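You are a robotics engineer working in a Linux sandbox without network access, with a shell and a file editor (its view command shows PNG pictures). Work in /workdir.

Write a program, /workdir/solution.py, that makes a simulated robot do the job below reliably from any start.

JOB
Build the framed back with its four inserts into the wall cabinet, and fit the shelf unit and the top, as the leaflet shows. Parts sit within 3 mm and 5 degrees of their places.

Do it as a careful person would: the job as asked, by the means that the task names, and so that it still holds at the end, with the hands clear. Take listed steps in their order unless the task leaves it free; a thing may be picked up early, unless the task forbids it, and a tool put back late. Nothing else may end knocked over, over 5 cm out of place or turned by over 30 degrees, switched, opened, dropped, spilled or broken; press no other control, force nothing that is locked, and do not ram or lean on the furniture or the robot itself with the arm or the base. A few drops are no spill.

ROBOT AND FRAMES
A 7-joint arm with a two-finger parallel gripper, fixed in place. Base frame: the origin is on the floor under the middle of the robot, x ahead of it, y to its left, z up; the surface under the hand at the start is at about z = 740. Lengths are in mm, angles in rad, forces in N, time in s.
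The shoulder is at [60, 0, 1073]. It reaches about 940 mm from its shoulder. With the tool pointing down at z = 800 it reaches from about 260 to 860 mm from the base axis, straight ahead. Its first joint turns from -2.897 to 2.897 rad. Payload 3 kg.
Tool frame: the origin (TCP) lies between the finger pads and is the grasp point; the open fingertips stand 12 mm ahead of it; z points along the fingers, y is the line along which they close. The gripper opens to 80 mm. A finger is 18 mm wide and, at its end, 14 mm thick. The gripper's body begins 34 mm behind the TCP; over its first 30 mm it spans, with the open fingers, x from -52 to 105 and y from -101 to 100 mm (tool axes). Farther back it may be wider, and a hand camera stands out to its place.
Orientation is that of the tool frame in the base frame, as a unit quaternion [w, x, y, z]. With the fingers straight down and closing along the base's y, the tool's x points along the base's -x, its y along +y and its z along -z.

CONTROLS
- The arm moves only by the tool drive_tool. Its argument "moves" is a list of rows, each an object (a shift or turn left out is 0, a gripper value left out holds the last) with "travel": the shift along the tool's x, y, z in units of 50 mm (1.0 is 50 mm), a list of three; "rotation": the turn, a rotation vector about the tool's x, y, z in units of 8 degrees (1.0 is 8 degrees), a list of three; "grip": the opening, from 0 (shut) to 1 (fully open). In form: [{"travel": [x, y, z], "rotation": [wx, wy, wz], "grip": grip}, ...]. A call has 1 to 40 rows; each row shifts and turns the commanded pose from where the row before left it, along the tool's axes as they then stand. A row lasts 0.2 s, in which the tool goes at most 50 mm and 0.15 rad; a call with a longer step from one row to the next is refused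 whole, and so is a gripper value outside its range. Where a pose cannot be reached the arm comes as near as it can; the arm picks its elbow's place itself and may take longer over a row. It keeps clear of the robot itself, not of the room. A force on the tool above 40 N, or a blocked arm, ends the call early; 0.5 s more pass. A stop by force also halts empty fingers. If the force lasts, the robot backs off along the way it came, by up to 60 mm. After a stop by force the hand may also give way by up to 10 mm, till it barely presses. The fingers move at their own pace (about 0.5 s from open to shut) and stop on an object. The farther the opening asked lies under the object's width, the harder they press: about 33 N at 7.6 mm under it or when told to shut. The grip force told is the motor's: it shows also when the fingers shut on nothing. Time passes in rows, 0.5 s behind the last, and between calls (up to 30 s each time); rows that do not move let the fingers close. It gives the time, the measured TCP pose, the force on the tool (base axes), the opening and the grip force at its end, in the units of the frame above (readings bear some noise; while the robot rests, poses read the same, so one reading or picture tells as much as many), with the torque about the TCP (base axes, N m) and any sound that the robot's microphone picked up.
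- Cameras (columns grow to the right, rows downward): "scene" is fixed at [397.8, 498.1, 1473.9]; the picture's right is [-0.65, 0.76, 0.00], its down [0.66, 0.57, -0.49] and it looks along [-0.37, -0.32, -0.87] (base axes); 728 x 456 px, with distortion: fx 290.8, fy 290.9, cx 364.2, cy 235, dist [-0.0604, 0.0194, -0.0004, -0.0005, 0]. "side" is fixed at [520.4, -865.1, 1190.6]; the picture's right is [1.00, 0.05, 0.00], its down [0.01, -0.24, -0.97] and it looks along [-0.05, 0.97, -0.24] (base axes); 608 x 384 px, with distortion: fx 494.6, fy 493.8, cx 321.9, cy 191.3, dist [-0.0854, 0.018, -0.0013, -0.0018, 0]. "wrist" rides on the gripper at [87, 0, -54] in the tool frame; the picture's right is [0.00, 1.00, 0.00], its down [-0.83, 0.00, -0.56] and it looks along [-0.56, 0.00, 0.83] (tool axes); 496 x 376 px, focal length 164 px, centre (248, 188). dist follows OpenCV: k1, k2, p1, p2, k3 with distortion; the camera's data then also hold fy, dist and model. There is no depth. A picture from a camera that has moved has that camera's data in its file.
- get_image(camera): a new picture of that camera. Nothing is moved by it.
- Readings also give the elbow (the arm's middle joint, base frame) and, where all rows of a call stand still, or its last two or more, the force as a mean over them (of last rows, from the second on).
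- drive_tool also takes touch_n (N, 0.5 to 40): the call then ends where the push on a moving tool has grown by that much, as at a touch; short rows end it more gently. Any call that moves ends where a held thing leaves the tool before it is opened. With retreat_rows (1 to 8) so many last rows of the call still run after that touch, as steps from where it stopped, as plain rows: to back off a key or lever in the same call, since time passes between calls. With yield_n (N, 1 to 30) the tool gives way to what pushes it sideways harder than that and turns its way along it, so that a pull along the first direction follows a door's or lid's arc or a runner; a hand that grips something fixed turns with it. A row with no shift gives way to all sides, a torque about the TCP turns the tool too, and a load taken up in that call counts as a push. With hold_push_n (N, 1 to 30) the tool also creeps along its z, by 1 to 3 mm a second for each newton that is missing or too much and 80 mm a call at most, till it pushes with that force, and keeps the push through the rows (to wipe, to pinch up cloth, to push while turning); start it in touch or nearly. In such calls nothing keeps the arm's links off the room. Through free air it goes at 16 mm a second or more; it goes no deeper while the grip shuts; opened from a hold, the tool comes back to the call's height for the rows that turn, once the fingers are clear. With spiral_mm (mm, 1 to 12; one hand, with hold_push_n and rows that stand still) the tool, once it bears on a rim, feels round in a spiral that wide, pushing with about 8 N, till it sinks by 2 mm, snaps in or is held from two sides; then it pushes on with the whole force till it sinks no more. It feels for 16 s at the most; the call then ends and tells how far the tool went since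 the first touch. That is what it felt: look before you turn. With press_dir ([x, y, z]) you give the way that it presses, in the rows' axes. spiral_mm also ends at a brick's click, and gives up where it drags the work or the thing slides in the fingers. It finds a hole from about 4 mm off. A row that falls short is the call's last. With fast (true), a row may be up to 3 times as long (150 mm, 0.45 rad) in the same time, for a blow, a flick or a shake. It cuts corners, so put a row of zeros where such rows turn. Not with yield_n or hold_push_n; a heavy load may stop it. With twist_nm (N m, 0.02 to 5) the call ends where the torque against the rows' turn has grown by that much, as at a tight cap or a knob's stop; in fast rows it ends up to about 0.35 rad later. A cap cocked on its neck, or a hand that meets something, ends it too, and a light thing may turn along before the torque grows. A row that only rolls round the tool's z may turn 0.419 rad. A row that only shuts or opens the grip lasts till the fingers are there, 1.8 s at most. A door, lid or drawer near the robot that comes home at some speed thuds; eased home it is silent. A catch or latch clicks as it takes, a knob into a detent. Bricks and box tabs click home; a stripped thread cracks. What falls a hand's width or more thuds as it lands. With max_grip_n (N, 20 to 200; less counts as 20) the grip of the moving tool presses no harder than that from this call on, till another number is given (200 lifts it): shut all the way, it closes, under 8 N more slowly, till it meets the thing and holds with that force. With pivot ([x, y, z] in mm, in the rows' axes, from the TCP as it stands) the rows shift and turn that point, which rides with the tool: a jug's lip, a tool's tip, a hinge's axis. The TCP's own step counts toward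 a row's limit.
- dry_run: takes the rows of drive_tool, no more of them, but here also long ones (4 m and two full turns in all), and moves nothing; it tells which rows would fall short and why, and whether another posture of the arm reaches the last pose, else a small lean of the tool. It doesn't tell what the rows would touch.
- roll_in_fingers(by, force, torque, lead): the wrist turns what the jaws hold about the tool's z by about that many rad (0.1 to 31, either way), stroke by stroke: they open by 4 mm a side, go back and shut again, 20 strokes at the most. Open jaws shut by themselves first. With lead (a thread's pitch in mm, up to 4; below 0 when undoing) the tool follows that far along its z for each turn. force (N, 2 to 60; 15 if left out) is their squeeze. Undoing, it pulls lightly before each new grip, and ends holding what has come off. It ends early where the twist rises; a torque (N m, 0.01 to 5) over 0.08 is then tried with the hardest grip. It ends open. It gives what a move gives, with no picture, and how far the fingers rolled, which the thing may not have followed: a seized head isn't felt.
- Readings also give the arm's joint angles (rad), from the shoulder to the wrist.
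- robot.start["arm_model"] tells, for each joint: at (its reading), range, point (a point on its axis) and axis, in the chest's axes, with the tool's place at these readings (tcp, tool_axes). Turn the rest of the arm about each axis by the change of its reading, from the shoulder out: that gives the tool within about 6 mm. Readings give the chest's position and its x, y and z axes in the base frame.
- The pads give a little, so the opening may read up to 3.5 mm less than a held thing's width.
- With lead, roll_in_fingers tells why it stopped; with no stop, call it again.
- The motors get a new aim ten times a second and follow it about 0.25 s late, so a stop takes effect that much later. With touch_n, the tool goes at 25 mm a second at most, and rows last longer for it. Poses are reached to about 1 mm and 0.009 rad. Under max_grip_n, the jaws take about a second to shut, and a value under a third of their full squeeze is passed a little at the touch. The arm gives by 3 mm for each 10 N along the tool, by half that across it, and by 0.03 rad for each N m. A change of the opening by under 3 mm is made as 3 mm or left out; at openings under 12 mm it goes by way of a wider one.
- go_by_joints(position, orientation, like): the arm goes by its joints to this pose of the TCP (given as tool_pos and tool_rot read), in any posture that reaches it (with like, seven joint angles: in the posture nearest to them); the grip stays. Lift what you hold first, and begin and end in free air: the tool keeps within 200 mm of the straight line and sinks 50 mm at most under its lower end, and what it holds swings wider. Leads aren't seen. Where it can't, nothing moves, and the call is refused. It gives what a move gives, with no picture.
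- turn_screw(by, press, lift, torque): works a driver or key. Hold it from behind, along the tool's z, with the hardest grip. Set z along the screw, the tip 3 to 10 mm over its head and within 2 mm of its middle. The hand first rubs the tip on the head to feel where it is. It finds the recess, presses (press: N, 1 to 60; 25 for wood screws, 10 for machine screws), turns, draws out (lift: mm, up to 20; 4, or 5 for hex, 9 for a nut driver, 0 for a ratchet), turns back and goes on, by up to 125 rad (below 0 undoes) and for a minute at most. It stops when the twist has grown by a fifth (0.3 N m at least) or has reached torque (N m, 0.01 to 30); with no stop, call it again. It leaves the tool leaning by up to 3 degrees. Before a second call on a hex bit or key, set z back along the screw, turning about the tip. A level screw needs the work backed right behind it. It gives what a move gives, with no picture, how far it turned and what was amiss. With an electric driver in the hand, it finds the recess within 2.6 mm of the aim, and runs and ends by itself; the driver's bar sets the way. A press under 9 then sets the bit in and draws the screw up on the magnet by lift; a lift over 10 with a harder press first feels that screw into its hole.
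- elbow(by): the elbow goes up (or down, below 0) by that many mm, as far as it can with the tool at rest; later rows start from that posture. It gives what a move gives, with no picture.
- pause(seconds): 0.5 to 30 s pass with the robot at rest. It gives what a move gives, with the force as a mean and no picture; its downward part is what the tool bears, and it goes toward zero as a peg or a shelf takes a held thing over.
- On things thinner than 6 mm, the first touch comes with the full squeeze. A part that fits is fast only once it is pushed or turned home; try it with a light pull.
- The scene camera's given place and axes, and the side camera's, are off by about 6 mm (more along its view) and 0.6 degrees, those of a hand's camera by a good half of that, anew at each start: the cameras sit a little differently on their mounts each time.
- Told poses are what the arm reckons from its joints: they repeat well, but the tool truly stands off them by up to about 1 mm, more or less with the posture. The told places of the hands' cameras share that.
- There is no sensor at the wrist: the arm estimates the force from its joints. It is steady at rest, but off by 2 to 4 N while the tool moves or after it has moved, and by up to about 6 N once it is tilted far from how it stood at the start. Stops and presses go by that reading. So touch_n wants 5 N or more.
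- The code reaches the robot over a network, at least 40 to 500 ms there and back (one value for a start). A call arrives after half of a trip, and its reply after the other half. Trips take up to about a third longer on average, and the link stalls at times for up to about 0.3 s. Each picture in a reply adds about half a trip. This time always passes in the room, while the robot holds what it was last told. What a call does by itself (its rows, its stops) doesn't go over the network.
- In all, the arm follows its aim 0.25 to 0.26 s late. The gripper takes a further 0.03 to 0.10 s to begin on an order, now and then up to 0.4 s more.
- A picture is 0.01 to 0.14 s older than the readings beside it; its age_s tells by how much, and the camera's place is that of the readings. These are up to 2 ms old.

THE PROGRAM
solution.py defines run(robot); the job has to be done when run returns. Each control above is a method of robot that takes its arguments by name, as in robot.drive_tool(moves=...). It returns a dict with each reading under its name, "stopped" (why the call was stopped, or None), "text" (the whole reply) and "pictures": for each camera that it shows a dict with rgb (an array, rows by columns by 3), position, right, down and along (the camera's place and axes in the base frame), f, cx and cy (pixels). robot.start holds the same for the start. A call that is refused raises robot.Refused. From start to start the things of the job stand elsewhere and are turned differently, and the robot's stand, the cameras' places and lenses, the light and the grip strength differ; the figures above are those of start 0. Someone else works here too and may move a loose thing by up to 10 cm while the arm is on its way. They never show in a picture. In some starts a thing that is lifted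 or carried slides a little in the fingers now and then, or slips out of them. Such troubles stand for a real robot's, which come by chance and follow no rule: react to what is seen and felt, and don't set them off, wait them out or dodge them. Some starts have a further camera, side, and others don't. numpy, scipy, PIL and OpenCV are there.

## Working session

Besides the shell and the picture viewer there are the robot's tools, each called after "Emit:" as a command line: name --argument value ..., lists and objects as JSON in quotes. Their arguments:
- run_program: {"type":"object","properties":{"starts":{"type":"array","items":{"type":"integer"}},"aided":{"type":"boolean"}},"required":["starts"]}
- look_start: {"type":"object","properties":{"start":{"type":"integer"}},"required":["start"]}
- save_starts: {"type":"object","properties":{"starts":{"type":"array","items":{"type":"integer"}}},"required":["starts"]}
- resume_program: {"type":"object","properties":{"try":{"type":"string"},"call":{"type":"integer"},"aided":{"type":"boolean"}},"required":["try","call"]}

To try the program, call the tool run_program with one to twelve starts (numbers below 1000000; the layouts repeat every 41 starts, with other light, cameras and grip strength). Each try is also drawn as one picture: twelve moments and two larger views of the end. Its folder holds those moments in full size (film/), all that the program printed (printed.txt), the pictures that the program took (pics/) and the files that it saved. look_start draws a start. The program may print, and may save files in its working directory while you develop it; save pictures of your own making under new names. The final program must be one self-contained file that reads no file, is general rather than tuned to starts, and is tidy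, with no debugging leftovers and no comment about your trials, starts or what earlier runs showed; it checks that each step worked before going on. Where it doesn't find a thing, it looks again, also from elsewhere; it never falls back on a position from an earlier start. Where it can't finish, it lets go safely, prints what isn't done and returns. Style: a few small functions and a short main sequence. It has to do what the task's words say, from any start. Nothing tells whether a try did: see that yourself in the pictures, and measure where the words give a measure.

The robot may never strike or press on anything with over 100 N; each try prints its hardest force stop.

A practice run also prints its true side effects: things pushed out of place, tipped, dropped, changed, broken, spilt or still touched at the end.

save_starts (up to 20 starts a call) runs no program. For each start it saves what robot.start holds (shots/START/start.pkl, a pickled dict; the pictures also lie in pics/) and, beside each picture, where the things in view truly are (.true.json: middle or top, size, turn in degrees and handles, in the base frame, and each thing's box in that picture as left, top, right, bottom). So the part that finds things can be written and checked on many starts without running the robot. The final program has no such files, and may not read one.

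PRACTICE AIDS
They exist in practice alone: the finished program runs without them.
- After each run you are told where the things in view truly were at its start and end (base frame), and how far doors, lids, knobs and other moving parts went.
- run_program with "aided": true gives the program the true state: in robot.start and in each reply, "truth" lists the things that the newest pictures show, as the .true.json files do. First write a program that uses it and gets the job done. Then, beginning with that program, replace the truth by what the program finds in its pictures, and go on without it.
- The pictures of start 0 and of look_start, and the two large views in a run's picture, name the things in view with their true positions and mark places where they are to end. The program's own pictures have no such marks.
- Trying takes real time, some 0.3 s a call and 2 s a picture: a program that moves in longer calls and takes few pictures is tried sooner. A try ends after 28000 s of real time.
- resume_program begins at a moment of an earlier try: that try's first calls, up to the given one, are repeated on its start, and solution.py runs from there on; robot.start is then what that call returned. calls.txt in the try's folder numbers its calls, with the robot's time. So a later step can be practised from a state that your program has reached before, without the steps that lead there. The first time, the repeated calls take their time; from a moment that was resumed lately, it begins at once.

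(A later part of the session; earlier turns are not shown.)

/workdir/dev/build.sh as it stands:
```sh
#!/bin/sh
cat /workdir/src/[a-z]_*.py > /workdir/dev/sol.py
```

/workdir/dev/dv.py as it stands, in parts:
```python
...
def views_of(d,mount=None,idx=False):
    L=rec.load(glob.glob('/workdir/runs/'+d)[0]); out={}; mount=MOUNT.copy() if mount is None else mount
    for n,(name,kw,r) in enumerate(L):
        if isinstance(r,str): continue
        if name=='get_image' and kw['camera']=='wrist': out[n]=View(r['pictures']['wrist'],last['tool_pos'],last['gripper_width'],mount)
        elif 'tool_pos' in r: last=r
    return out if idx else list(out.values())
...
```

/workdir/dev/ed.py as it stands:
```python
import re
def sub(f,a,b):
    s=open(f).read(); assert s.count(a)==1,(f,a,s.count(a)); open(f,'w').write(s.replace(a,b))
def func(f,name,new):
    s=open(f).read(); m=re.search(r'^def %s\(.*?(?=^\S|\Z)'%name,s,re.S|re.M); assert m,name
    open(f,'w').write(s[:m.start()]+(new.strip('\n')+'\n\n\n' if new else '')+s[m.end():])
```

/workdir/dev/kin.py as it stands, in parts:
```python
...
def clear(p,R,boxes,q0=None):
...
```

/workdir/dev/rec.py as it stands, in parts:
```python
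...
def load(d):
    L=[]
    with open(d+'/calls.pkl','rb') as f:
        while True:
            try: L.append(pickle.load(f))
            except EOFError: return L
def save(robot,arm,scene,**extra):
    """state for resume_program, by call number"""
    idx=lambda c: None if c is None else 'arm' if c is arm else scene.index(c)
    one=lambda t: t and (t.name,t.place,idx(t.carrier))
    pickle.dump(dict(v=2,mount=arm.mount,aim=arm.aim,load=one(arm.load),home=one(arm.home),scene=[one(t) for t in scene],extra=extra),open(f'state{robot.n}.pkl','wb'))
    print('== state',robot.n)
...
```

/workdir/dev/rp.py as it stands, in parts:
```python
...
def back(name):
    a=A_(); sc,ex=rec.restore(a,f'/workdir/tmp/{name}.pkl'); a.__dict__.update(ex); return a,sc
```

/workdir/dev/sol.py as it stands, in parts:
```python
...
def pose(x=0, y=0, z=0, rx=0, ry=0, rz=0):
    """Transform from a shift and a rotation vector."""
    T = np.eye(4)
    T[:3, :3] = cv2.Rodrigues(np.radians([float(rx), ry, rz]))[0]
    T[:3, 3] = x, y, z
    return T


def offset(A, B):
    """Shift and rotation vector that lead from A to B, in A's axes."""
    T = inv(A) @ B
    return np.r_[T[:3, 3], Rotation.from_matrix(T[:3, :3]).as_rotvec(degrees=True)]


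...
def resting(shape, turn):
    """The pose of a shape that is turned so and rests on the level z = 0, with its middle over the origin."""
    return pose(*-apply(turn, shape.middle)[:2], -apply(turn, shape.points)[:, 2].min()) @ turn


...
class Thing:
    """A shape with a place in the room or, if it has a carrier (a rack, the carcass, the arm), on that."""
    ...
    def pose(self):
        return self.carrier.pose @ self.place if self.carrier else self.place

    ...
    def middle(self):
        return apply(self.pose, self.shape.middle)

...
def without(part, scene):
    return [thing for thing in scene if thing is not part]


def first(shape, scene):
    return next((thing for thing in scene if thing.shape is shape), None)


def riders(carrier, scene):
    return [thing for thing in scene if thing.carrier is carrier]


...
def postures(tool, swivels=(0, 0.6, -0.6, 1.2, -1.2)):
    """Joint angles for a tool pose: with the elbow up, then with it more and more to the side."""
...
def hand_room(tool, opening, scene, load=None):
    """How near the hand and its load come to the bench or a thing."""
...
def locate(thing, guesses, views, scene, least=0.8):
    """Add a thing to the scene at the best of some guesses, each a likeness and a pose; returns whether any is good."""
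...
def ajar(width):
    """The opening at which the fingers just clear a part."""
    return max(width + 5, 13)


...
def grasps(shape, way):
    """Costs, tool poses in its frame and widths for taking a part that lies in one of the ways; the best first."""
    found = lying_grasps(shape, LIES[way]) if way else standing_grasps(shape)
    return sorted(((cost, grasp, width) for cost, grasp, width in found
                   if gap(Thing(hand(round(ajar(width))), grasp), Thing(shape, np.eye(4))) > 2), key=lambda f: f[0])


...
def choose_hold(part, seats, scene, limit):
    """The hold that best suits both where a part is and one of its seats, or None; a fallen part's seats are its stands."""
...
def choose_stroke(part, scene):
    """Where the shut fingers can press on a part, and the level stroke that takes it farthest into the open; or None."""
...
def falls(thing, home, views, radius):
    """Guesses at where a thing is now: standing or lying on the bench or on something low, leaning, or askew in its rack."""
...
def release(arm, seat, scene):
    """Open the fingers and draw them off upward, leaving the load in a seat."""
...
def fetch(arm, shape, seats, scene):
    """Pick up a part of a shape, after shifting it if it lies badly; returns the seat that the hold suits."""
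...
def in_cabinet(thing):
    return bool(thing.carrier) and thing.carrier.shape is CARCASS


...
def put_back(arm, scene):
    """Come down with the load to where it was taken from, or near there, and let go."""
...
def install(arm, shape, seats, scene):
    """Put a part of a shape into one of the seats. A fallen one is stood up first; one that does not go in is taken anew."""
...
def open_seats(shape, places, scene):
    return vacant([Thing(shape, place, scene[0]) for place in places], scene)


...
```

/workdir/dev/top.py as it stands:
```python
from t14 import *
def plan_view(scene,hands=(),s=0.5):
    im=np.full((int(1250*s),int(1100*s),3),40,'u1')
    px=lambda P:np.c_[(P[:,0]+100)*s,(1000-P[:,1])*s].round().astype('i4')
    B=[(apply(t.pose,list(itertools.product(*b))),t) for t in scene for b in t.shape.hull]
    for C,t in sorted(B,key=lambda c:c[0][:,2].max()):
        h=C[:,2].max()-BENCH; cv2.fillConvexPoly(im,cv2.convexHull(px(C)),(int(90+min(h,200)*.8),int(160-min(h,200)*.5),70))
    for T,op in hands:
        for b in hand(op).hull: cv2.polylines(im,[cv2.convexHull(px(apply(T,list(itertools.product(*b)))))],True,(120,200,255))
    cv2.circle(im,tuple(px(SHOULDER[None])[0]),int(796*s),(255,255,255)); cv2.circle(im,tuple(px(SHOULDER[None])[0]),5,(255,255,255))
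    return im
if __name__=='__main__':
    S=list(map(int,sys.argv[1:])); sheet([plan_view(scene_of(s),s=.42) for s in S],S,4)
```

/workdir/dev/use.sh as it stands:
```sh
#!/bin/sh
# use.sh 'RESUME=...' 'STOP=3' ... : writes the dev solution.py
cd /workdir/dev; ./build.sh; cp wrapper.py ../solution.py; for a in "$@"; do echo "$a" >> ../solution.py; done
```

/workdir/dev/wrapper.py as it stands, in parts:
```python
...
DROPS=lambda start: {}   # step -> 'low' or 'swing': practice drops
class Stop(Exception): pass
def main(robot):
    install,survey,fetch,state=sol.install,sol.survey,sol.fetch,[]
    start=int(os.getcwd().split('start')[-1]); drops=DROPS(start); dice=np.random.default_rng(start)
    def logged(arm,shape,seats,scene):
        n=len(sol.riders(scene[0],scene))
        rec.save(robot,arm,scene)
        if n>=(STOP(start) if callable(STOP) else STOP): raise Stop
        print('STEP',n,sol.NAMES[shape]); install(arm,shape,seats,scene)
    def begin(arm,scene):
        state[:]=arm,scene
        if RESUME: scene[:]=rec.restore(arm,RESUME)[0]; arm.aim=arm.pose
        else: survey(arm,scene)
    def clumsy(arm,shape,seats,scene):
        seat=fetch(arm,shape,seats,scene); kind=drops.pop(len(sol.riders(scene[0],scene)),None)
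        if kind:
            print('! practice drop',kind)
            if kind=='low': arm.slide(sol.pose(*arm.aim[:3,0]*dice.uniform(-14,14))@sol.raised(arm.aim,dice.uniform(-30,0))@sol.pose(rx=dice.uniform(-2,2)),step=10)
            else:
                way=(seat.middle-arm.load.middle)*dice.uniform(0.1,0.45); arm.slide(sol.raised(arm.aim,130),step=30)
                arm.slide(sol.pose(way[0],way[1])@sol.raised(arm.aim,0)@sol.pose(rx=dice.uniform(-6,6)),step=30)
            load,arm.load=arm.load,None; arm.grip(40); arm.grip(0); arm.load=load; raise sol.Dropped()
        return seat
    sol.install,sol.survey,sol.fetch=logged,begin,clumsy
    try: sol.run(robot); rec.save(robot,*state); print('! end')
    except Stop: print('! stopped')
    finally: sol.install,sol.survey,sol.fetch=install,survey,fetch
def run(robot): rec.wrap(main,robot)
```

View /workdir/tmp/a.png

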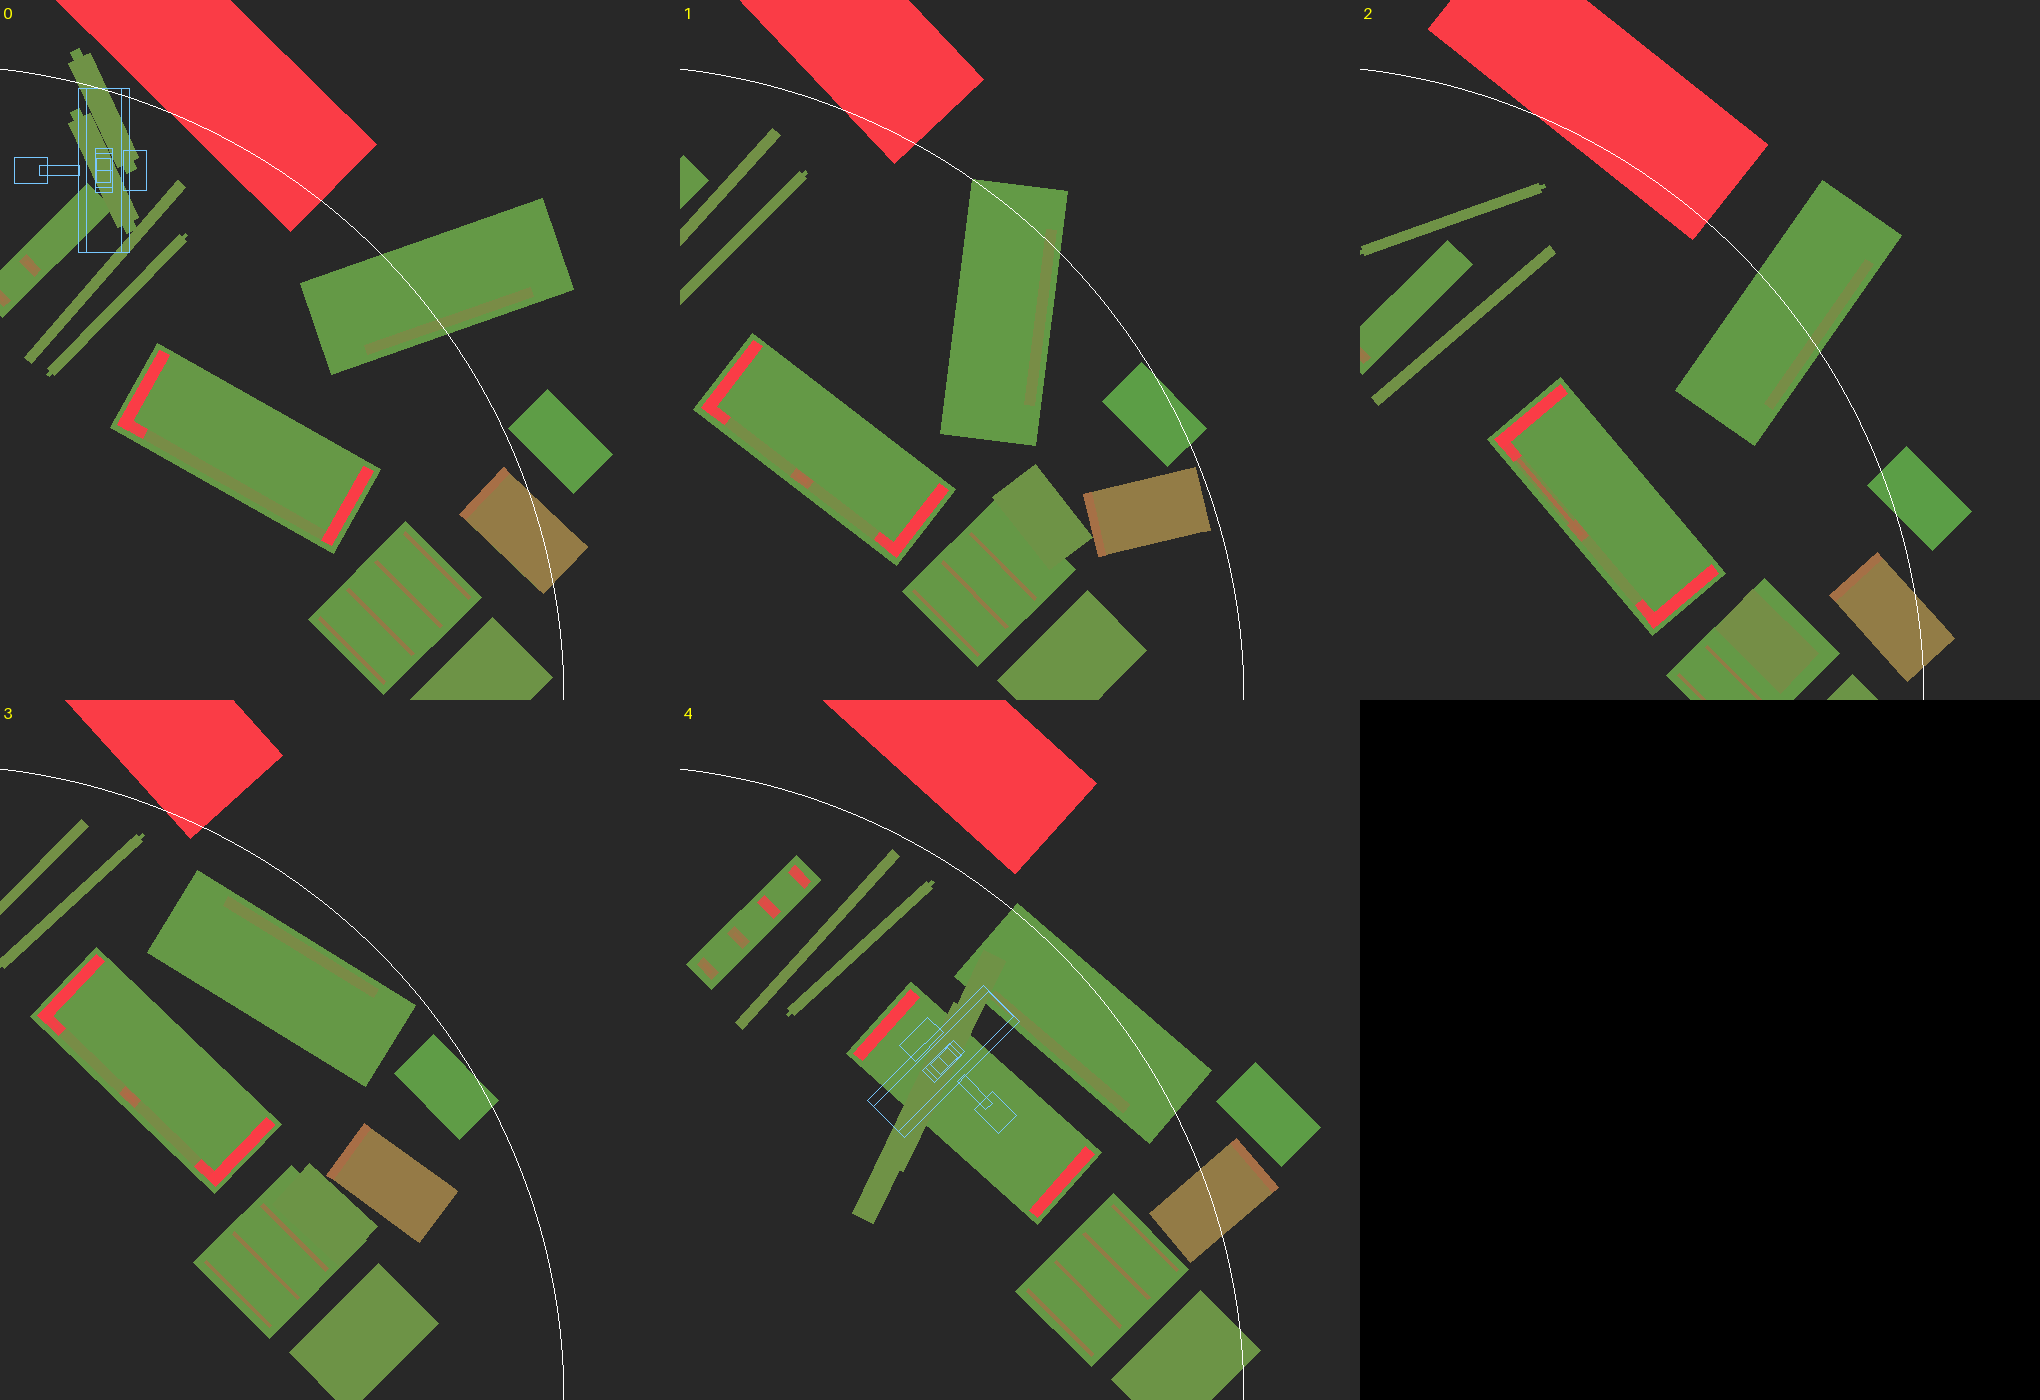

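```bash
cd /workdir/dev && cat > t70.py <<'EOF'
from rp import *
ims=[]
for f in ('030_start1_2','030_start3_2','030_start16_1'):
    a,sc=back('case_'+f); vs=views_of(a.run,a.mount,True); part=sc[-1]; home=Thing(part.shape,part.place,part.carrier)
    views=[vs[i] for i in a.ids[:3]]
    with contextlib.redirect_stdout(io.StringIO()): ok=locate(part,falls(part,home,views,220),views,sc,0.5)
    for sh,pl in FRAME+FILLING[:-2]:
        for s in open_seats(sh,pl,sc):
            t=next((t for t in sc if t.shape is sh and t is not part and t.carrier is not sc[0]),None)
            if t: t.place,t.carrier=s.place,s.carrier
    if f=='030_start3_2':
        R=first(INSERT_RACK,sc); d=offset(R.pose@resting(INSERT,LIES[4]),part.pose); part.pose=pose(*part.middle[:2],BENCH+15,rz=np.degrees(np.arctan2(part.pose[1,0],part.pose[0,0])))@resting(INSERT,LIES[4])
    t0=time.time(); o=without(part,sc); p=choose_stroke(part,o); t1=time.time(); h=choose_hold(part,[],o,28)
    print(f,pp(part.pose),p and (pp(p[0]),p[1]),'%.1f %.1f'%(t1-t0,time.time()-t1),h and (h.cost,pp(h.grasp)), [(t.name,round(gap(part,t),1)) for t in o if gap(part,t)<20])
    for c,g,w in grasps(INSERT,lie(part.pose)):
        T=part.pose@g; print('    ',round(c,1),pp(T),round(hand_room(T,ajar(w),o),1),len(list(postures(T))))
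EOF
python3 t70.py
```

```text
030_start1_2 [628.92 249.21 742.92  74.15  -2.16 -52.26] (array([616.82, 210.62, 777.28, 180.  ,   0.  , 180.  ]), array([75.,  0.,  0.])) 0.2 0.1 None [('insert rack', np.float64(0.6))]
     -5.0 [ 604.55  231.29  762.72 -164.15    2.16  127.74] -3.2 5
     -5.0 [604.55 231.29 762.72 164.15  -2.16 -52.26] -3.2 5
     -4.7 [ 596.9   241.17  762.25 -164.15    2.16  127.74] -3.7 5
     -4.7 [ 612.19  221.41  763.19 -164.15    2.16  127.74] -2.8 5
     -4.7 [612.19 221.41 763.19 164.15  -2.16 -52.26] -2.8 5
     -4.7 [596.9  241.17 762.25 164.15  -2.16 -52.26] -3.7 5
     -4.1 [ 626.26  203.24  764.06 -164.15    2.16  127.74] -1.9 5
     -4.1 [ 582.83  259.34  761.38 -164.15    2.16  127.74] -4.6 5
     -4.1 [582.83 259.34 761.38 164.15  -2.16 -52.26] -4.6 5
     -4.1 [626.26 203.24 764.06 164.15  -2.16 -52.26] -1.9 5
     -4.0 [ 605.    231.75  764.98 -163.41  -17.06  122.14] -2.2 5
     -4.0 [605.   231.75 764.98 162.96 -21.36 -46.5 ] -2.5 5
     -3.8 [ 634.83  192.17  764.59 -164.15    2.16  127.74] -1.4 5
     -3.8 [ 574.27  270.4   760.86 -164.15    2.16  127.74] -5.1 5
     -3.8 [574.27 270.4  760.86 164.15  -2.16 -52.26] -5.1 5
     -3.8 [634.83 192.17 764.59 164.15  -2.16 -52.26] -1.4 5
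     -3.7 [ 597.36  241.63  764.51 -163.41  -17.06  122.14] -2.6 5
     -3.7 [ 612.65  221.87  765.46 -163.41  -17.06  122.14] -1.7 5
     -3.7 [612.65 221.87 765.46 162.96 -21.36 -46.5 ] -2.0 5
     -3.7 [597.36 241.63 764.51 162.96 -21.36 -46.5 ] -3.0 5
     -3.1 [583.29 259.8  763.65 162.96 -21.36 -46.5 ] -3.8 5
     -3.1 [626.72 203.7  766.32 162.96 -21.36 -46.5 ] -1.1 5
     -3.1 [ 626.72  203.7   766.32 -163.41  -17.06  122.14] -0.8 5
     -3.1 [ 583.29  259.8   763.65 -163.41  -17.06  122.14] -3.5 5
     -2.9 [ 605.12  231.86  765.55 -159.75  -37.97  114.34] -2.4 5
     -2.9 [605.12 231.86 765.55 158.4  -42.16 -37.98] -2.3 5
     -2.8 [ 635.28  192.64  766.85 -163.41  -17.06  122.14] -0.3 5
     -2.8 [ 574.72  270.86  763.12 -163.41  -17.06  122.14] -4.0 5
     -2.8 [574.72 270.86 763.12 162.96 -21.36 -46.5 ] -7.8 5
     -2.8 [635.28 192.64 766.85 162.96 -21.36 -46.5 ] -0.6 5
     -2.6 [ 605.07  231.82  765.33 -156.08   47.7   145.3 ] -35.3 3
     -2.6 [605.07 231.82 765.33 157.87  43.56 -68.52] -27.3 5
     -2.6 [ 597.47  241.74  765.08 -159.75  -37.97  114.34] -2.8 5
     -2.6 [ 612.76  221.99  766.02 -159.75  -37.97  114.34] -1.9 5
     -2.6 [612.76 221.99 766.02 158.4  -42.16 -37.98] -1.8 5
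     -2.6 [597.47 241.74 765.08 158.4  -42.16 -37.98] -6.9 5
     -2.3 [ 597.43  241.7   764.86 -156.08   47.7   145.3 ] -35.8 2
     -2.3 [ 612.72  221.94  765.81 -156.08   47.7   145.3 ] -34.9 3
     -2.3 [612.72 221.94 765.81 157.87  43.56 -68.52] -26.9 5
     -2.3 [597.43 241.7  764.86 157.87  43.56 -68.52] -27.8 5
     -2.0 [ 626.83  203.81  766.89 -159.75  -37.97  114.34] -1.0 5
     -2.0 [ 583.4   259.92  764.21 -159.75  -37.97  114.34] -3.7 5
     -2.0 [583.4  259.92 764.21 158.4  -42.16 -37.98] -12.1 5
     -2.0 [626.83 203.81 766.89 158.4  -42.16 -37.98] -0.9 5
     -1.7 [ 583.36  259.87  764.   -156.08   47.7   145.3 ] -36.7 2
     -1.7 [626.79 203.77 766.67 157.87  43.56 -68.52] -26.0 5
     -1.7 [574.84 270.98 763.68 158.4  -42.16 -37.98] -11.4 5
     -1.7 [635.4  192.75 767.41 158.4  -42.16 -37.98] -0.4 5
     -1.7 [ 635.4   192.75  767.41 -159.75  -37.97  114.34] -0.5 5
     -1.7 [ 574.84  270.98  763.68 -159.75  -37.97  114.34] -4.2 5
     -1.4 [635.35 192.71 767.2  157.87  43.56 -68.52] -25.5 5
     -1.4 [ 574.79  270.93  763.47 -156.08   47.7   145.3 ] -37.2 2
030_start3_2 [682.33  98.65 757.    90.     0.   -44.87] (array([691.27,  41.07, 771.  , 180.  ,   0.  , 180.  ]), array([64.95, 37.5 ,  0.  ])) 0.9 0.0 (np.float64(1.7123347485879923), array([ 12.5 ,  13.74,  34.5 , -90.  ,   0.  , 138.  ])) [('insert rack', np.float64(1.7))]
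     -5.0 [657.99  74.2  767.8  180.     0.   135.13] -6.8 5
     -5.0 [657.99  74.2  767.8  180.     0.   -44.87] 2.6 5
     -4.7 [649.13  83.02 767.8  180.     0.   135.13] -5.7 5
     -4.7 [666.84  65.38 767.8  180.     0.   135.13] 2.6 5
     -4.7 [666.84  65.38 767.8  180.     0.   -44.87] 2.6 5
     -4.7 [649.13  83.02 767.8  180.     0.   -44.87] 2.6 5
     -4.1 [683.14  49.15 767.8  180.     0.   135.13] 2.6 5
     -4.1 [632.83  99.24 767.8  180.     0.   135.13] -6.5 5
     -4.1 [632.83  99.24 767.8  180.     0.   -44.87] 2.5 5
     -4.1 [683.14  49.15 767.8  180.     0.   -44.87] 2.6 5
     -4.0 [657.99  74.2  770.15 180.   -20.   135.13] 2.6 5
     -4.0 [657.99  74.2  770.15 180.   -20.   -44.87] 2.6 5
     -3.8 [693.07  39.27 767.8  180.     0.   135.13] 2.6 5
     -3.8 [622.91 109.12 767.8  180.     0.   135.13] -6.8 5
     -3.8 [622.91 109.12 767.8  180.     0.   -44.87] -0.0 5
     -3.8 [693.07  39.27 767.8  180.     0.   -44.87] 2.6 5
     -3.7 [649.13  83.02 770.15 180.   -20.   135.13] -0.5 5
     -3.7 [666.84  65.38 770.15 180.   -20.   135.13] 2.6 5
     -3.7 [666.84  65.38 770.15 180.   -20.   -44.87] 2.6 5
     -3.7 [649.13  83.02 770.15 180.   -20.   -44.87] 2.6 5
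     -3.1 [632.83  99.24 770.15 180.   -20.   -44.87] -7.1 5
     -3.1 [683.14  49.15 770.15 180.   -20.   -44.87] 2.6 5
     -3.1 [683.14  49.15 770.15 180.   -20.   135.13] 2.6 5
     -3.1 [632.83  99.24 770.15 180.   -20.   135.13] -6.6 5
     -2.9 [657.99  74.2  770.74 180.   -42.   135.13] 2.6 5
     -2.9 [657.99  74.2  770.74 180.   -42.   -44.87] -2.1 5
     -2.8 [693.07  39.27 770.15 180.   -20.   135.13] 2.7 5
     -2.8 [622.91 109.12 770.15 180.   -20.   135.13] -6.7 5
     -2.8 [622.91 109.12 770.15 180.   -20.   -44.87] -8.4 5
     -2.8 [693.07  39.27 770.15 180.   -20.   -44.87] 2.7 5
     -2.6 [657.99  74.2  770.52 180.    48.   135.13] -24.6 2
     -2.6 [657.99  74.2  770.52 180.    48.   -44.87] -24.6 5
     -2.6 [649.13  83.02 770.74 180.   -42.   135.13] 2.6 5
     -2.6 [666.84  65.38 770.74 180.   -42.   135.13] 2.6 5
     -2.6 [666.84  65.38 770.74 180.   -42.   -44.87] 2.6 5
     -2.6 [649.13  83.02 770.74 180.   -42.   -44.87] -7.1 5
     -2.3 [649.13  83.02 770.52 180.    48.   135.13] -24.6 2
     -2.3 [666.84  65.38 770.52 180.    48.   135.13] -24.6 2
     -2.3 [666.84  65.38 770.52 180.    48.   -44.87] -24.6 5
     -2.3 [649.13  83.02 770.52 180.    48.   -44.87] -24.6 5
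     -2.0 [683.14  49.15 770.74 180.   -42.   135.13] 2.6 5
     -2.0 [632.83  99.24 770.74 180.   -42.   135.13] 2.5 5
     -2.0 [632.83  99.24 770.74 180.   -42.   -44.87] -16.6 5
     -2.0 [683.14  49.15 770.74 180.   -42.   -44.87] 2.6 5
     -1.7 [632.83  99.24 770.52 180.    48.   135.13] -24.6 2
     -1.7 [683.14  49.15 770.52 180.    48.   -44.87] -24.6 5
     -1.7 [622.91 109.12 770.74 180.   -42.   -44.87] -24.4 5
     -1.7 [693.07  39.27 770.74 180.   -42.   -44.87] 2.7 5
     -1.7 [693.07  39.27 770.74 180.   -42.   135.13] 2.7 5
     -1.7 [622.91 109.12 770.74 180.   -42.   135.13] -1.8 5
     -1.4 [693.07  39.27 770.52 180.    48.   -44.87] -24.6 5
     -1.4 [622.91 109.12 770.52 180.    48.   135.13] -24.6 2
030_start16_1 [578.8  257.07 760.78  91.02   0.04 -42.74] (array([555.39, 231.74, 774.79, 180.  ,   0.  , 180.  ]), array([64.95, 37.5 ,  0.  ])) 0.2 0.1 (np.float64(5.472141275658741), array([ 12.5 ,  13.74,  34.5 , -90.  ,   0.  , 138.  ])) [('insert rack', np.float64(0.9))]
     -5.0 [555.26 231.59 770.96 178.98  -0.04 137.26] 1.4 5
     -5.0 [ 555.26  231.59  770.96 -178.98    0.04  -42.74] 1.4 5
     -4.7 [546.08 240.07 770.97 178.98  -0.04 137.26] -1.2 5
     -4.7 [564.44 223.11 770.95 178.98  -0.04 137.26] 1.4 5
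     -4.7 [ 564.44  223.11  770.95 -178.98    0.04  -42.74] 1.4 5
     -4.7 [ 546.08  240.07  770.97 -178.98    0.04  -42.74] 1.4 5
     -4.1 [581.34 207.5  770.94 178.98  -0.04 137.26] 1.4 5
     -4.1 [529.19 255.68 770.99 178.98  -0.04 137.26] -5.5 5
     -4.1 [ 529.19  255.68  770.99 -178.98    0.04  -42.74] 1.4 5
     -4.1 [ 581.34  207.5   770.94 -178.98    0.04  -42.74] 1.4 5
     -4.0 [555.23 231.56 773.32 178.92 -20.04 137.63] 1.5 5
     -4.0 [ 555.23  231.56  773.32 -178.92  -19.96  -43.11] 1.5 5
     -3.8 [591.62 198.   770.93 178.98  -0.04 137.26] 1.4 5
     -3.8 [518.91 265.18 771.   178.98  -0.04 137.26] -5.9 5
     -3.8 [ 518.91  265.18  771.   -178.98    0.04  -42.74] 1.4 5
     -3.8 [ 591.62  198.    770.93 -178.98    0.04  -42.74] 1.4 5
     -3.7 [546.05 240.04 773.32 178.92 -20.04 137.63] 1.5 5
     -3.7 [564.42 223.08 773.31 178.92 -20.04 137.63] 1.5 5
     -3.7 [ 564.42  223.08  773.31 -178.92  -19.96  -43.11] 1.5 5
     -3.7 [ 546.05  240.04  773.32 -178.92  -19.96  -43.11] 1.5 5
     -3.1 [ 529.16  255.65  773.34 -178.92  -19.96  -43.11] 1.5 5
     -3.1 [ 581.31  207.47  773.29 -178.92  -19.96  -43.11] 1.6 5
     -3.1 [581.31 207.47 773.29 178.92 -20.04 137.63] 1.5 5
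     -3.1 [529.16 255.65 773.34 178.92 -20.04 137.63] -2.9 5
     -2.9 [555.23 231.55 773.9  178.63 -42.03 138.18] 1.5 5
     -2.9 [ 555.23  231.55  773.9  -178.63  -41.95  -43.65] 1.5 5
     -2.8 [591.59 197.97 773.28 178.92 -20.04 137.63] 1.5 5
     -2.8 [518.88 265.15 773.35 178.92 -20.04 137.63] -6.7 5
     -2.8 [ 518.88  265.15  773.35 -178.92  -19.96  -43.11] -6.9 5
     -2.8 [ 591.59  197.97  773.28 -178.92  -19.96  -43.11] 1.6 5
     -2.6 [555.23 231.55 773.68 178.48  47.95 136.14] -21.6 2
     -2.6 [ 555.23  231.55  773.68 -178.48   48.03  -41.61] -21.8 5
     -2.6 [546.05 240.03 773.91 178.63 -42.03 138.18] 1.5 5
     -2.6 [564.41 223.07 773.89 178.63 -42.03 138.18] 1.5 5
     -2.6 [ 564.41  223.07  773.89 -178.63  -41.95  -43.65] 1.5 5
     -2.6 [ 546.05  240.03  773.91 -178.63  -41.95  -43.65] 1.5 5
     -2.3 [546.05 240.04 773.69 178.48  47.95 136.14] -21.6 2
     -2.3 [564.41 223.07 773.67 178.48  47.95 136.14] -21.6 2
     -2.3 [ 564.41  223.07  773.67 -178.48   48.03  -41.61] -21.8 5
     -2.3 [ 546.05  240.04  773.69 -178.48   48.03  -41.61] -21.7 5
     -2.0 [581.3  207.46 773.88 178.63 -42.03 138.18] 1.5 5
     -2.0 [529.15 255.64 773.93 178.63 -42.03 138.18] 1.5 5
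     -2.0 [ 529.15  255.64  773.93 -178.63  -41.95  -43.65] -6.6 5
     -2.0 [ 581.3   207.46  773.88 -178.63  -41.95  -43.65] 1.5 5
     -1.7 [529.16 255.65 773.7  178.48  47.95 136.14] -21.6 2
     -1.7 [ 581.3   207.46  773.65 -178.48   48.03  -41.61] -21.8 5
     -1.7 [ 518.87  265.14  773.94 -178.63  -41.95  -43.65] -11.9 5
     -1.7 [ 591.58  197.96  773.87 -178.63  -41.95  -43.65] 1.5 5
     -1.7 [591.58 197.96 773.87 178.63 -42.03 138.18] 1.4 5
     -1.7 [518.87 265.14 773.94 178.63 -42.03 138.18] 1.5 5
     -1.4 [ 591.59  197.96  773.64 -178.48   48.03  -41.61] -21.8 5
     -1.4 [518.87 265.15 773.71 178.48  47.95 136.14] -21.6 2
```

```bash
cd /workdir/dev && python3 - <<'EOF'
from ed import *
sub('wrapper.py','''class Stop(Exception): pass
''','''GYM=None         # start -> [(part name, kind)]: drop and recover parts without building
class Stop(Exception): pass
''')
sub('wrapper.py','''        seat=fetch(arm,shape,seats,scene); kind=drops.pop(len(sol.riders(scene[0],scene)),None)
''','''        seat=fetch(arm,shape,seats,scene); kind=drops.pop(len(sol.riders(scene[0],scene)),None)
        if GYM:
            if not only: only.append(arm.load)
            elif sol.in_cabinet(seat): sol.put_back(arm,scene); raise Stop
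''')
sub('wrapper.py','''    sol.install,sol.survey,sol.fetch=logged,begin,clumsy
''','''    only=[]; choose=sol.choose_part; build=sol.build
    def chosen(shape,seats,scene):
        if not only: return choose(shape,seats,scene)
        p=only[0]; return p,sol.choose_hold(p,seats,sol.without(p,scene),15)
    def gym(arm,steps,scene):
        for n,(name,kind) in enumerate(GYM(start)):
            shape,places=next(s for s in sol.FRAME+sol.FILLING if sol.NAMES[s[0]].startswith(name)); only.clear(); drops[0]=kind
            rec.save(robot,arm,scene); print('STEP',n,name)
            try: install(arm,shape,sol.open_seats(shape,places,scene),scene)
            except Stop: print('! OK',name)
            except sol.Trouble as t:
                print('! FAIL',name,t); rec.save(robot,arm,scene)
                if arm.load: sol.release(arm,sol.Thing(arm.load.shape,arm.load.pose),scene)
        raise Stop
    if GYM: sol.choose_part,sol.build=chosen,gym
    sol.install,sol.survey,sol.fetch=logged,begin,clumsy
''')
sub('wrapper.py','finally: sol.install,sol.survey,sol.fetch=install,survey,fetch','finally: sol.install,sol.survey,sol.fetch,sol.choose_part,sol.build=install,survey,fetch,choose,build')
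EOF
./use.sh 'GYM=lambda s:[[("insert","swing"),("muntin","low"),("middle","low"),("stile","swing")],[("muntin","swing"),("insert","swing"),("stile","low"),("top rail","low")],[("middle","swing"),("insert","low"),("shelf","swing"),("insert","swing")]][s%3]'; rm -rf ../bak/src_run031; cp -r ../src ../bak/src_run031
```

```text
(no output)
```

Emit:
run_program --starts '[0,1,2,3,4,5]' --aided true

```text
start 0: the program ran to its end; ended at 591 s after 266 calls; force stops 0; side effects: none; picture: runs/031_start0/film.png
truly, at the start (base frame, mm): 
truly, at the end (base frame, mm): wall cabinet carcass middle [413.0, 241.0, 847.0], turned -45.0 degrees; long rail middle [329.0, 430.0, 755.0], turned 43.0 degrees; long rail middle [257.0, 535.0, 746.0], turned 53.0 degrees; tenoned rail middle [288.0, 442.0, 754.0], turned 38.0 degrees; long stile middle [190.0, 546.0, 828.0], turned 137.0 degrees; short muntin middle [160.0, 462.0, 746.0], turned -38.0 degrees; long stile middle [380.0, 586.0, 746.0], turned 159.0 degrees; short muntin middle [151.0, 508.0, 785.0], turned -45.0 degrees; cherry insert middle [512.0, 235.0, 755.0], turned -160.0 degrees; cherry insert middle [624.0, 98.0, 777.0], turned -45.0 degrees; cherry insert middle [588.0, 62.0, 777.0], turned -45.0 degrees; cherry insert middle [553.0, 27.0, 777.0], turned -45.0 degrees; shelf unit middle [755.0, 260.0, 788.0], turned 42.0 degrees; cabinet top board middle [609.0, 467.0, 759.0], turned -109.0 degrees; cabinet leaflet middle [414.0, 813.0, 873.0], turned -50.0 degrees
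 0.99 -0.07]
! measured muntin [44.08 69.74  1.68 90.8   5.07 10.03] [ 0.06  1.   -0.01]
! FAIL muntin the hand cannot get at the muntin
! practice drop low
! dropped middle rail at [281.23 446.88 833.65] home [289.35 454.29 753.01]
! OK middle
! practice drop swing
! dropped stile at [ 241.38  497.95 1047.31] home [227.76 584.11 827.33]
! found again stile [-130.56  259.88  113.36  -38.87   84.07  -46.32] [-0.5  -0.86  0.03]
! found again stile [ -16.44   21.08   86.01    1.2  -112.83 -123.74] [0.15 0.99 0.01]
! FAIL stile the stile is not found
! stopped
real 752 s, waiting 386 s, 266 calls

start 1: the program ran to its end; ended at 506 s after 298 calls; force stops 0; side effects: wc muntin0 on the floor; picture: runs/031_start1/film.png
truly, at the start (base frame, mm): wall cabinet carcass middle [329.0, 315.0, 847.0], turned -38.0 degrees; long rail middle [286.0, 548.0, 755.0], turned 48.0 degrees; long rail middle [172.0, 603.0, 755.0], turned 48.0 degrees; tenoned rail middle [219.0, 574.0, 754.0], turned 45.0 degrees; long stile middle [119.0, 617.0, 828.0], turned 135.0 degrees; short muntin middle [42.0, 540.0, 785.0], turned -45.0 degrees; long stile middle [157.0, 655.0, 828.0], turned -45.0 degrees; short muntin middle [81.0, 578.0, 785.0], turned -45.0 degrees; cherry insert middle [588.0, 204.0, 777.0], turned -45.0 degrees; cherry insert middle [553.0, 168.0, 777.0], turned -45.0 degrees; cherry insert middle [518.0, 133.0, 777.0], turned -45.0 degrees; cherry insert middle [482.0, 98.0, 777.0], turned -45.0 degrees; shelf unit middle [733.0, 236.0, 788.0], turned 13.0 degrees; cabinet top board middle [554.0, 486.0, 759.0], turned 83.0 degrees
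truly, at the end (base frame, mm): wall cabinet carcass middle [329.0, 315.0, 847.0], turned -38.0 degrees; long rail middle [286.0, 548.0, 755.0], turned 48.0 degrees; long rail middle [174.0, 604.0, 755.0], turned 45.0 degrees; tenoned rail middle [219.0, 574.0, 754.0], turned 45.0 degrees; long stile middle [119.0, 617.0, 828.0], turned 135.0 degrees; short muntin middle [307.0, 535.0, 6.0], turned 104.0 degrees; long stile middle [160.0, 794.0, 746.0], turned 39.0 degrees; short muntin middle [81.0, 578.0, 785.0], turned -45.0 degrees; cherry insert middle [587.0, 250.0, 753.0], turned -29.0 degrees; cherry insert middle [553.0, 168.0, 777.0], turned -45.0 degrees; cherry insert middle [518.0, 133.0, 777.0], turned -45.0 degrees; cherry insert middle [482.0, 98.0, 777.0], turned -45.0 degrees; shelf unit middle [733.0, 236.0, 788.0], turned 13.0 degrees; cabinet top board middle [554.0, 486.0, 759.0], turned 83.0 degrees; cabinet leaflet middle [342.0, 891.0, 873.0], turned -46.0 degrees
05  0.97 -0.23]
! measured insert [ 24.21   1.02  17.52 102.13  12.04  14.54] [ 0.06  0.97 -0.22]
! FAIL insert the hand cannot get at the insert
! practice drop low
! dropped stile at [160.3  650.18 902.06] home [157.74 654.5  828.06]
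! found again stile [-137.3   127.34    1.59  -49.72   91.88  -90.36] [-0.03 -1.    0.  ]
! measured stile [-137.75  127.68    1.12   81.36   45.75   45.74] [-0.  1.  0.]
! FAIL stile the arm finds no free way
! practice drop low
! dropped top rail at [174.63 603.82 830.2 ] home [172.44 602.74 754.79]
! OK top rail
! stopped
real 504 s, waiting 354 s, 298 calls

start 2: the program ran to its end; ended at 423 s after 228 calls; force stops 0; side effects: none; picture: runs/031_start2/film.png
truly, at the start (base frame, mm): 
truly, at the end (base frame, mm): 
   6.48   0.02 128.34 126.19] [-0.    1.   -0.02]
! FAIL middle the hand cannot get at the middle rail
! practice drop low
! dropped insert at [771.52 232.23 840.49] home [765.33 238.83 777.75]
! found again insert [-25.79  -0.06   8.14  -0.19   7.04  -0.98] [-0.12 -0.01  0.99]
! measured insert [-26.17   0.38   7.65   0.12   7.5   -0.77] [-0.13 -0.    0.99]
! OK insert
! practice drop swing
! dropped shelf unit at [777.92 281.79 994.56] home [885.1  248.61 788.35]
! FAIL shelf the shelf unit is not found
! FAIL insert the shelf unit is not found
! stopped
real 478 s, waiting 275 s, 228 calls

start 3: the program ran to its end; ended at 321 s after 202 calls; force stops 0; side effects: none; picture: runs/031_start3/film.png
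truly, at the start (base frame, mm): 
truly, at the end (base frame, mm): 
.7   28.37 101.93 124.89] [0.08 0.98 0.18]
! FAIL insert the hand cannot get at the insert
! FAIL muntin the hand cannot get at the muntin
! practice drop low
! dropped middle rail at [344.2  457.03 832.23] home [350.59 462.2  753.09]
! OK middle
! practice drop swing
! dropped stile at [ 324.74  439.39 1047.42] home [263.23 548.7  827.46]
! found again stile [-93.15 263.2   87.46 -79.39  57.94 -73.7 ] [ 0.2  -0.98  0.01]
! measured stile [-93.   262.11  89.58 -76.74  60.62 -69.69] [ 0.12 -0.99  0.  ]
! FAIL stile the hand cannot get at the stile
! stopped
real 317 s, waiting 246 s, 202 calls

start 4: the program ran to its end; ended at 1066 s after 557 calls; force stops 0; side effects: none; picture: runs/031_start4/film.png
truly, at the start (base frame, mm): 
truly, at the end (base frame, mm): 
14.64 737.27 797.96] [75.  0.  0.]
! found again stile [33.84  9.97 13.77 10.07 -8.79 -1.11] [-0.05  0.98 -0.2 ]
! measured stile [33.36  9.76 14.02  9.73 -8.63 -5.16] [-0.12  0.97 -0.19]
! rake stile [290.93 712.52 800.1 ] [75.  0.  0.]
! found again stile [ 38.   -36.48   9.51  -9.84 -34.22  13.43] [0.06 1.   0.  ]
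! measured stile [ 38.11 -37.49   9.14  -8.49 -34.44   9.5 ] [-0.01  1.    0.  ]
! FAIL stile the hand cannot get at the stile
! practice drop low
! dropped top rail at [216.2  711.06 839.16] home [209.68 704.68 755.52]
! OK top rail
! stopped
real 877 s, waiting 691 s, 557 calls

start 5: the program ran to its end; ended at 631 s after 356 calls; force stops 1, the hardest at 51 N; side effects: none; picture: runs/031_start5/film.png
truly, at the start (base frame, mm): 
truly, at the end (base frame, mm): 
/workdir/dev/sol.py:371: RuntimeWarning: Mean of empty slice.
  top, bottom = evidence[:, upper].mean(1), evidence[:, ~upper].mean(1)
  ret = um.true_divide(
  0.04  0.18  0.13] [-0.  0.  1.]
! OK shelf
! found again insert [ 1.62  1.8   1.11  8.76 -1.02 -0.13] [0.02 0.15 0.99]
! measured insert [-0.14  1.09  0.28  7.82 -0.09  0.14] [0.   0.13 0.99]
! practice drop swing
! dropped insert at [532.87 253.49 996.95] home [550.5  236.62 777.47]
! found again insert [-18.41  46.8    1.33  56.48  77.34  56.99] [-0.16  0.99 -0.01]
! measured insert [-18.51  46.81   2.02  56.47  77.37  56.87] [-0.16  0.99 -0.01]
! rake insert [630.23 294.61 760.86] [ 0. 75.  0.]
! FAIL insert the hand cannot get at the insert
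! stopped
real 628 s, waiting 417 s, 356 calls
```

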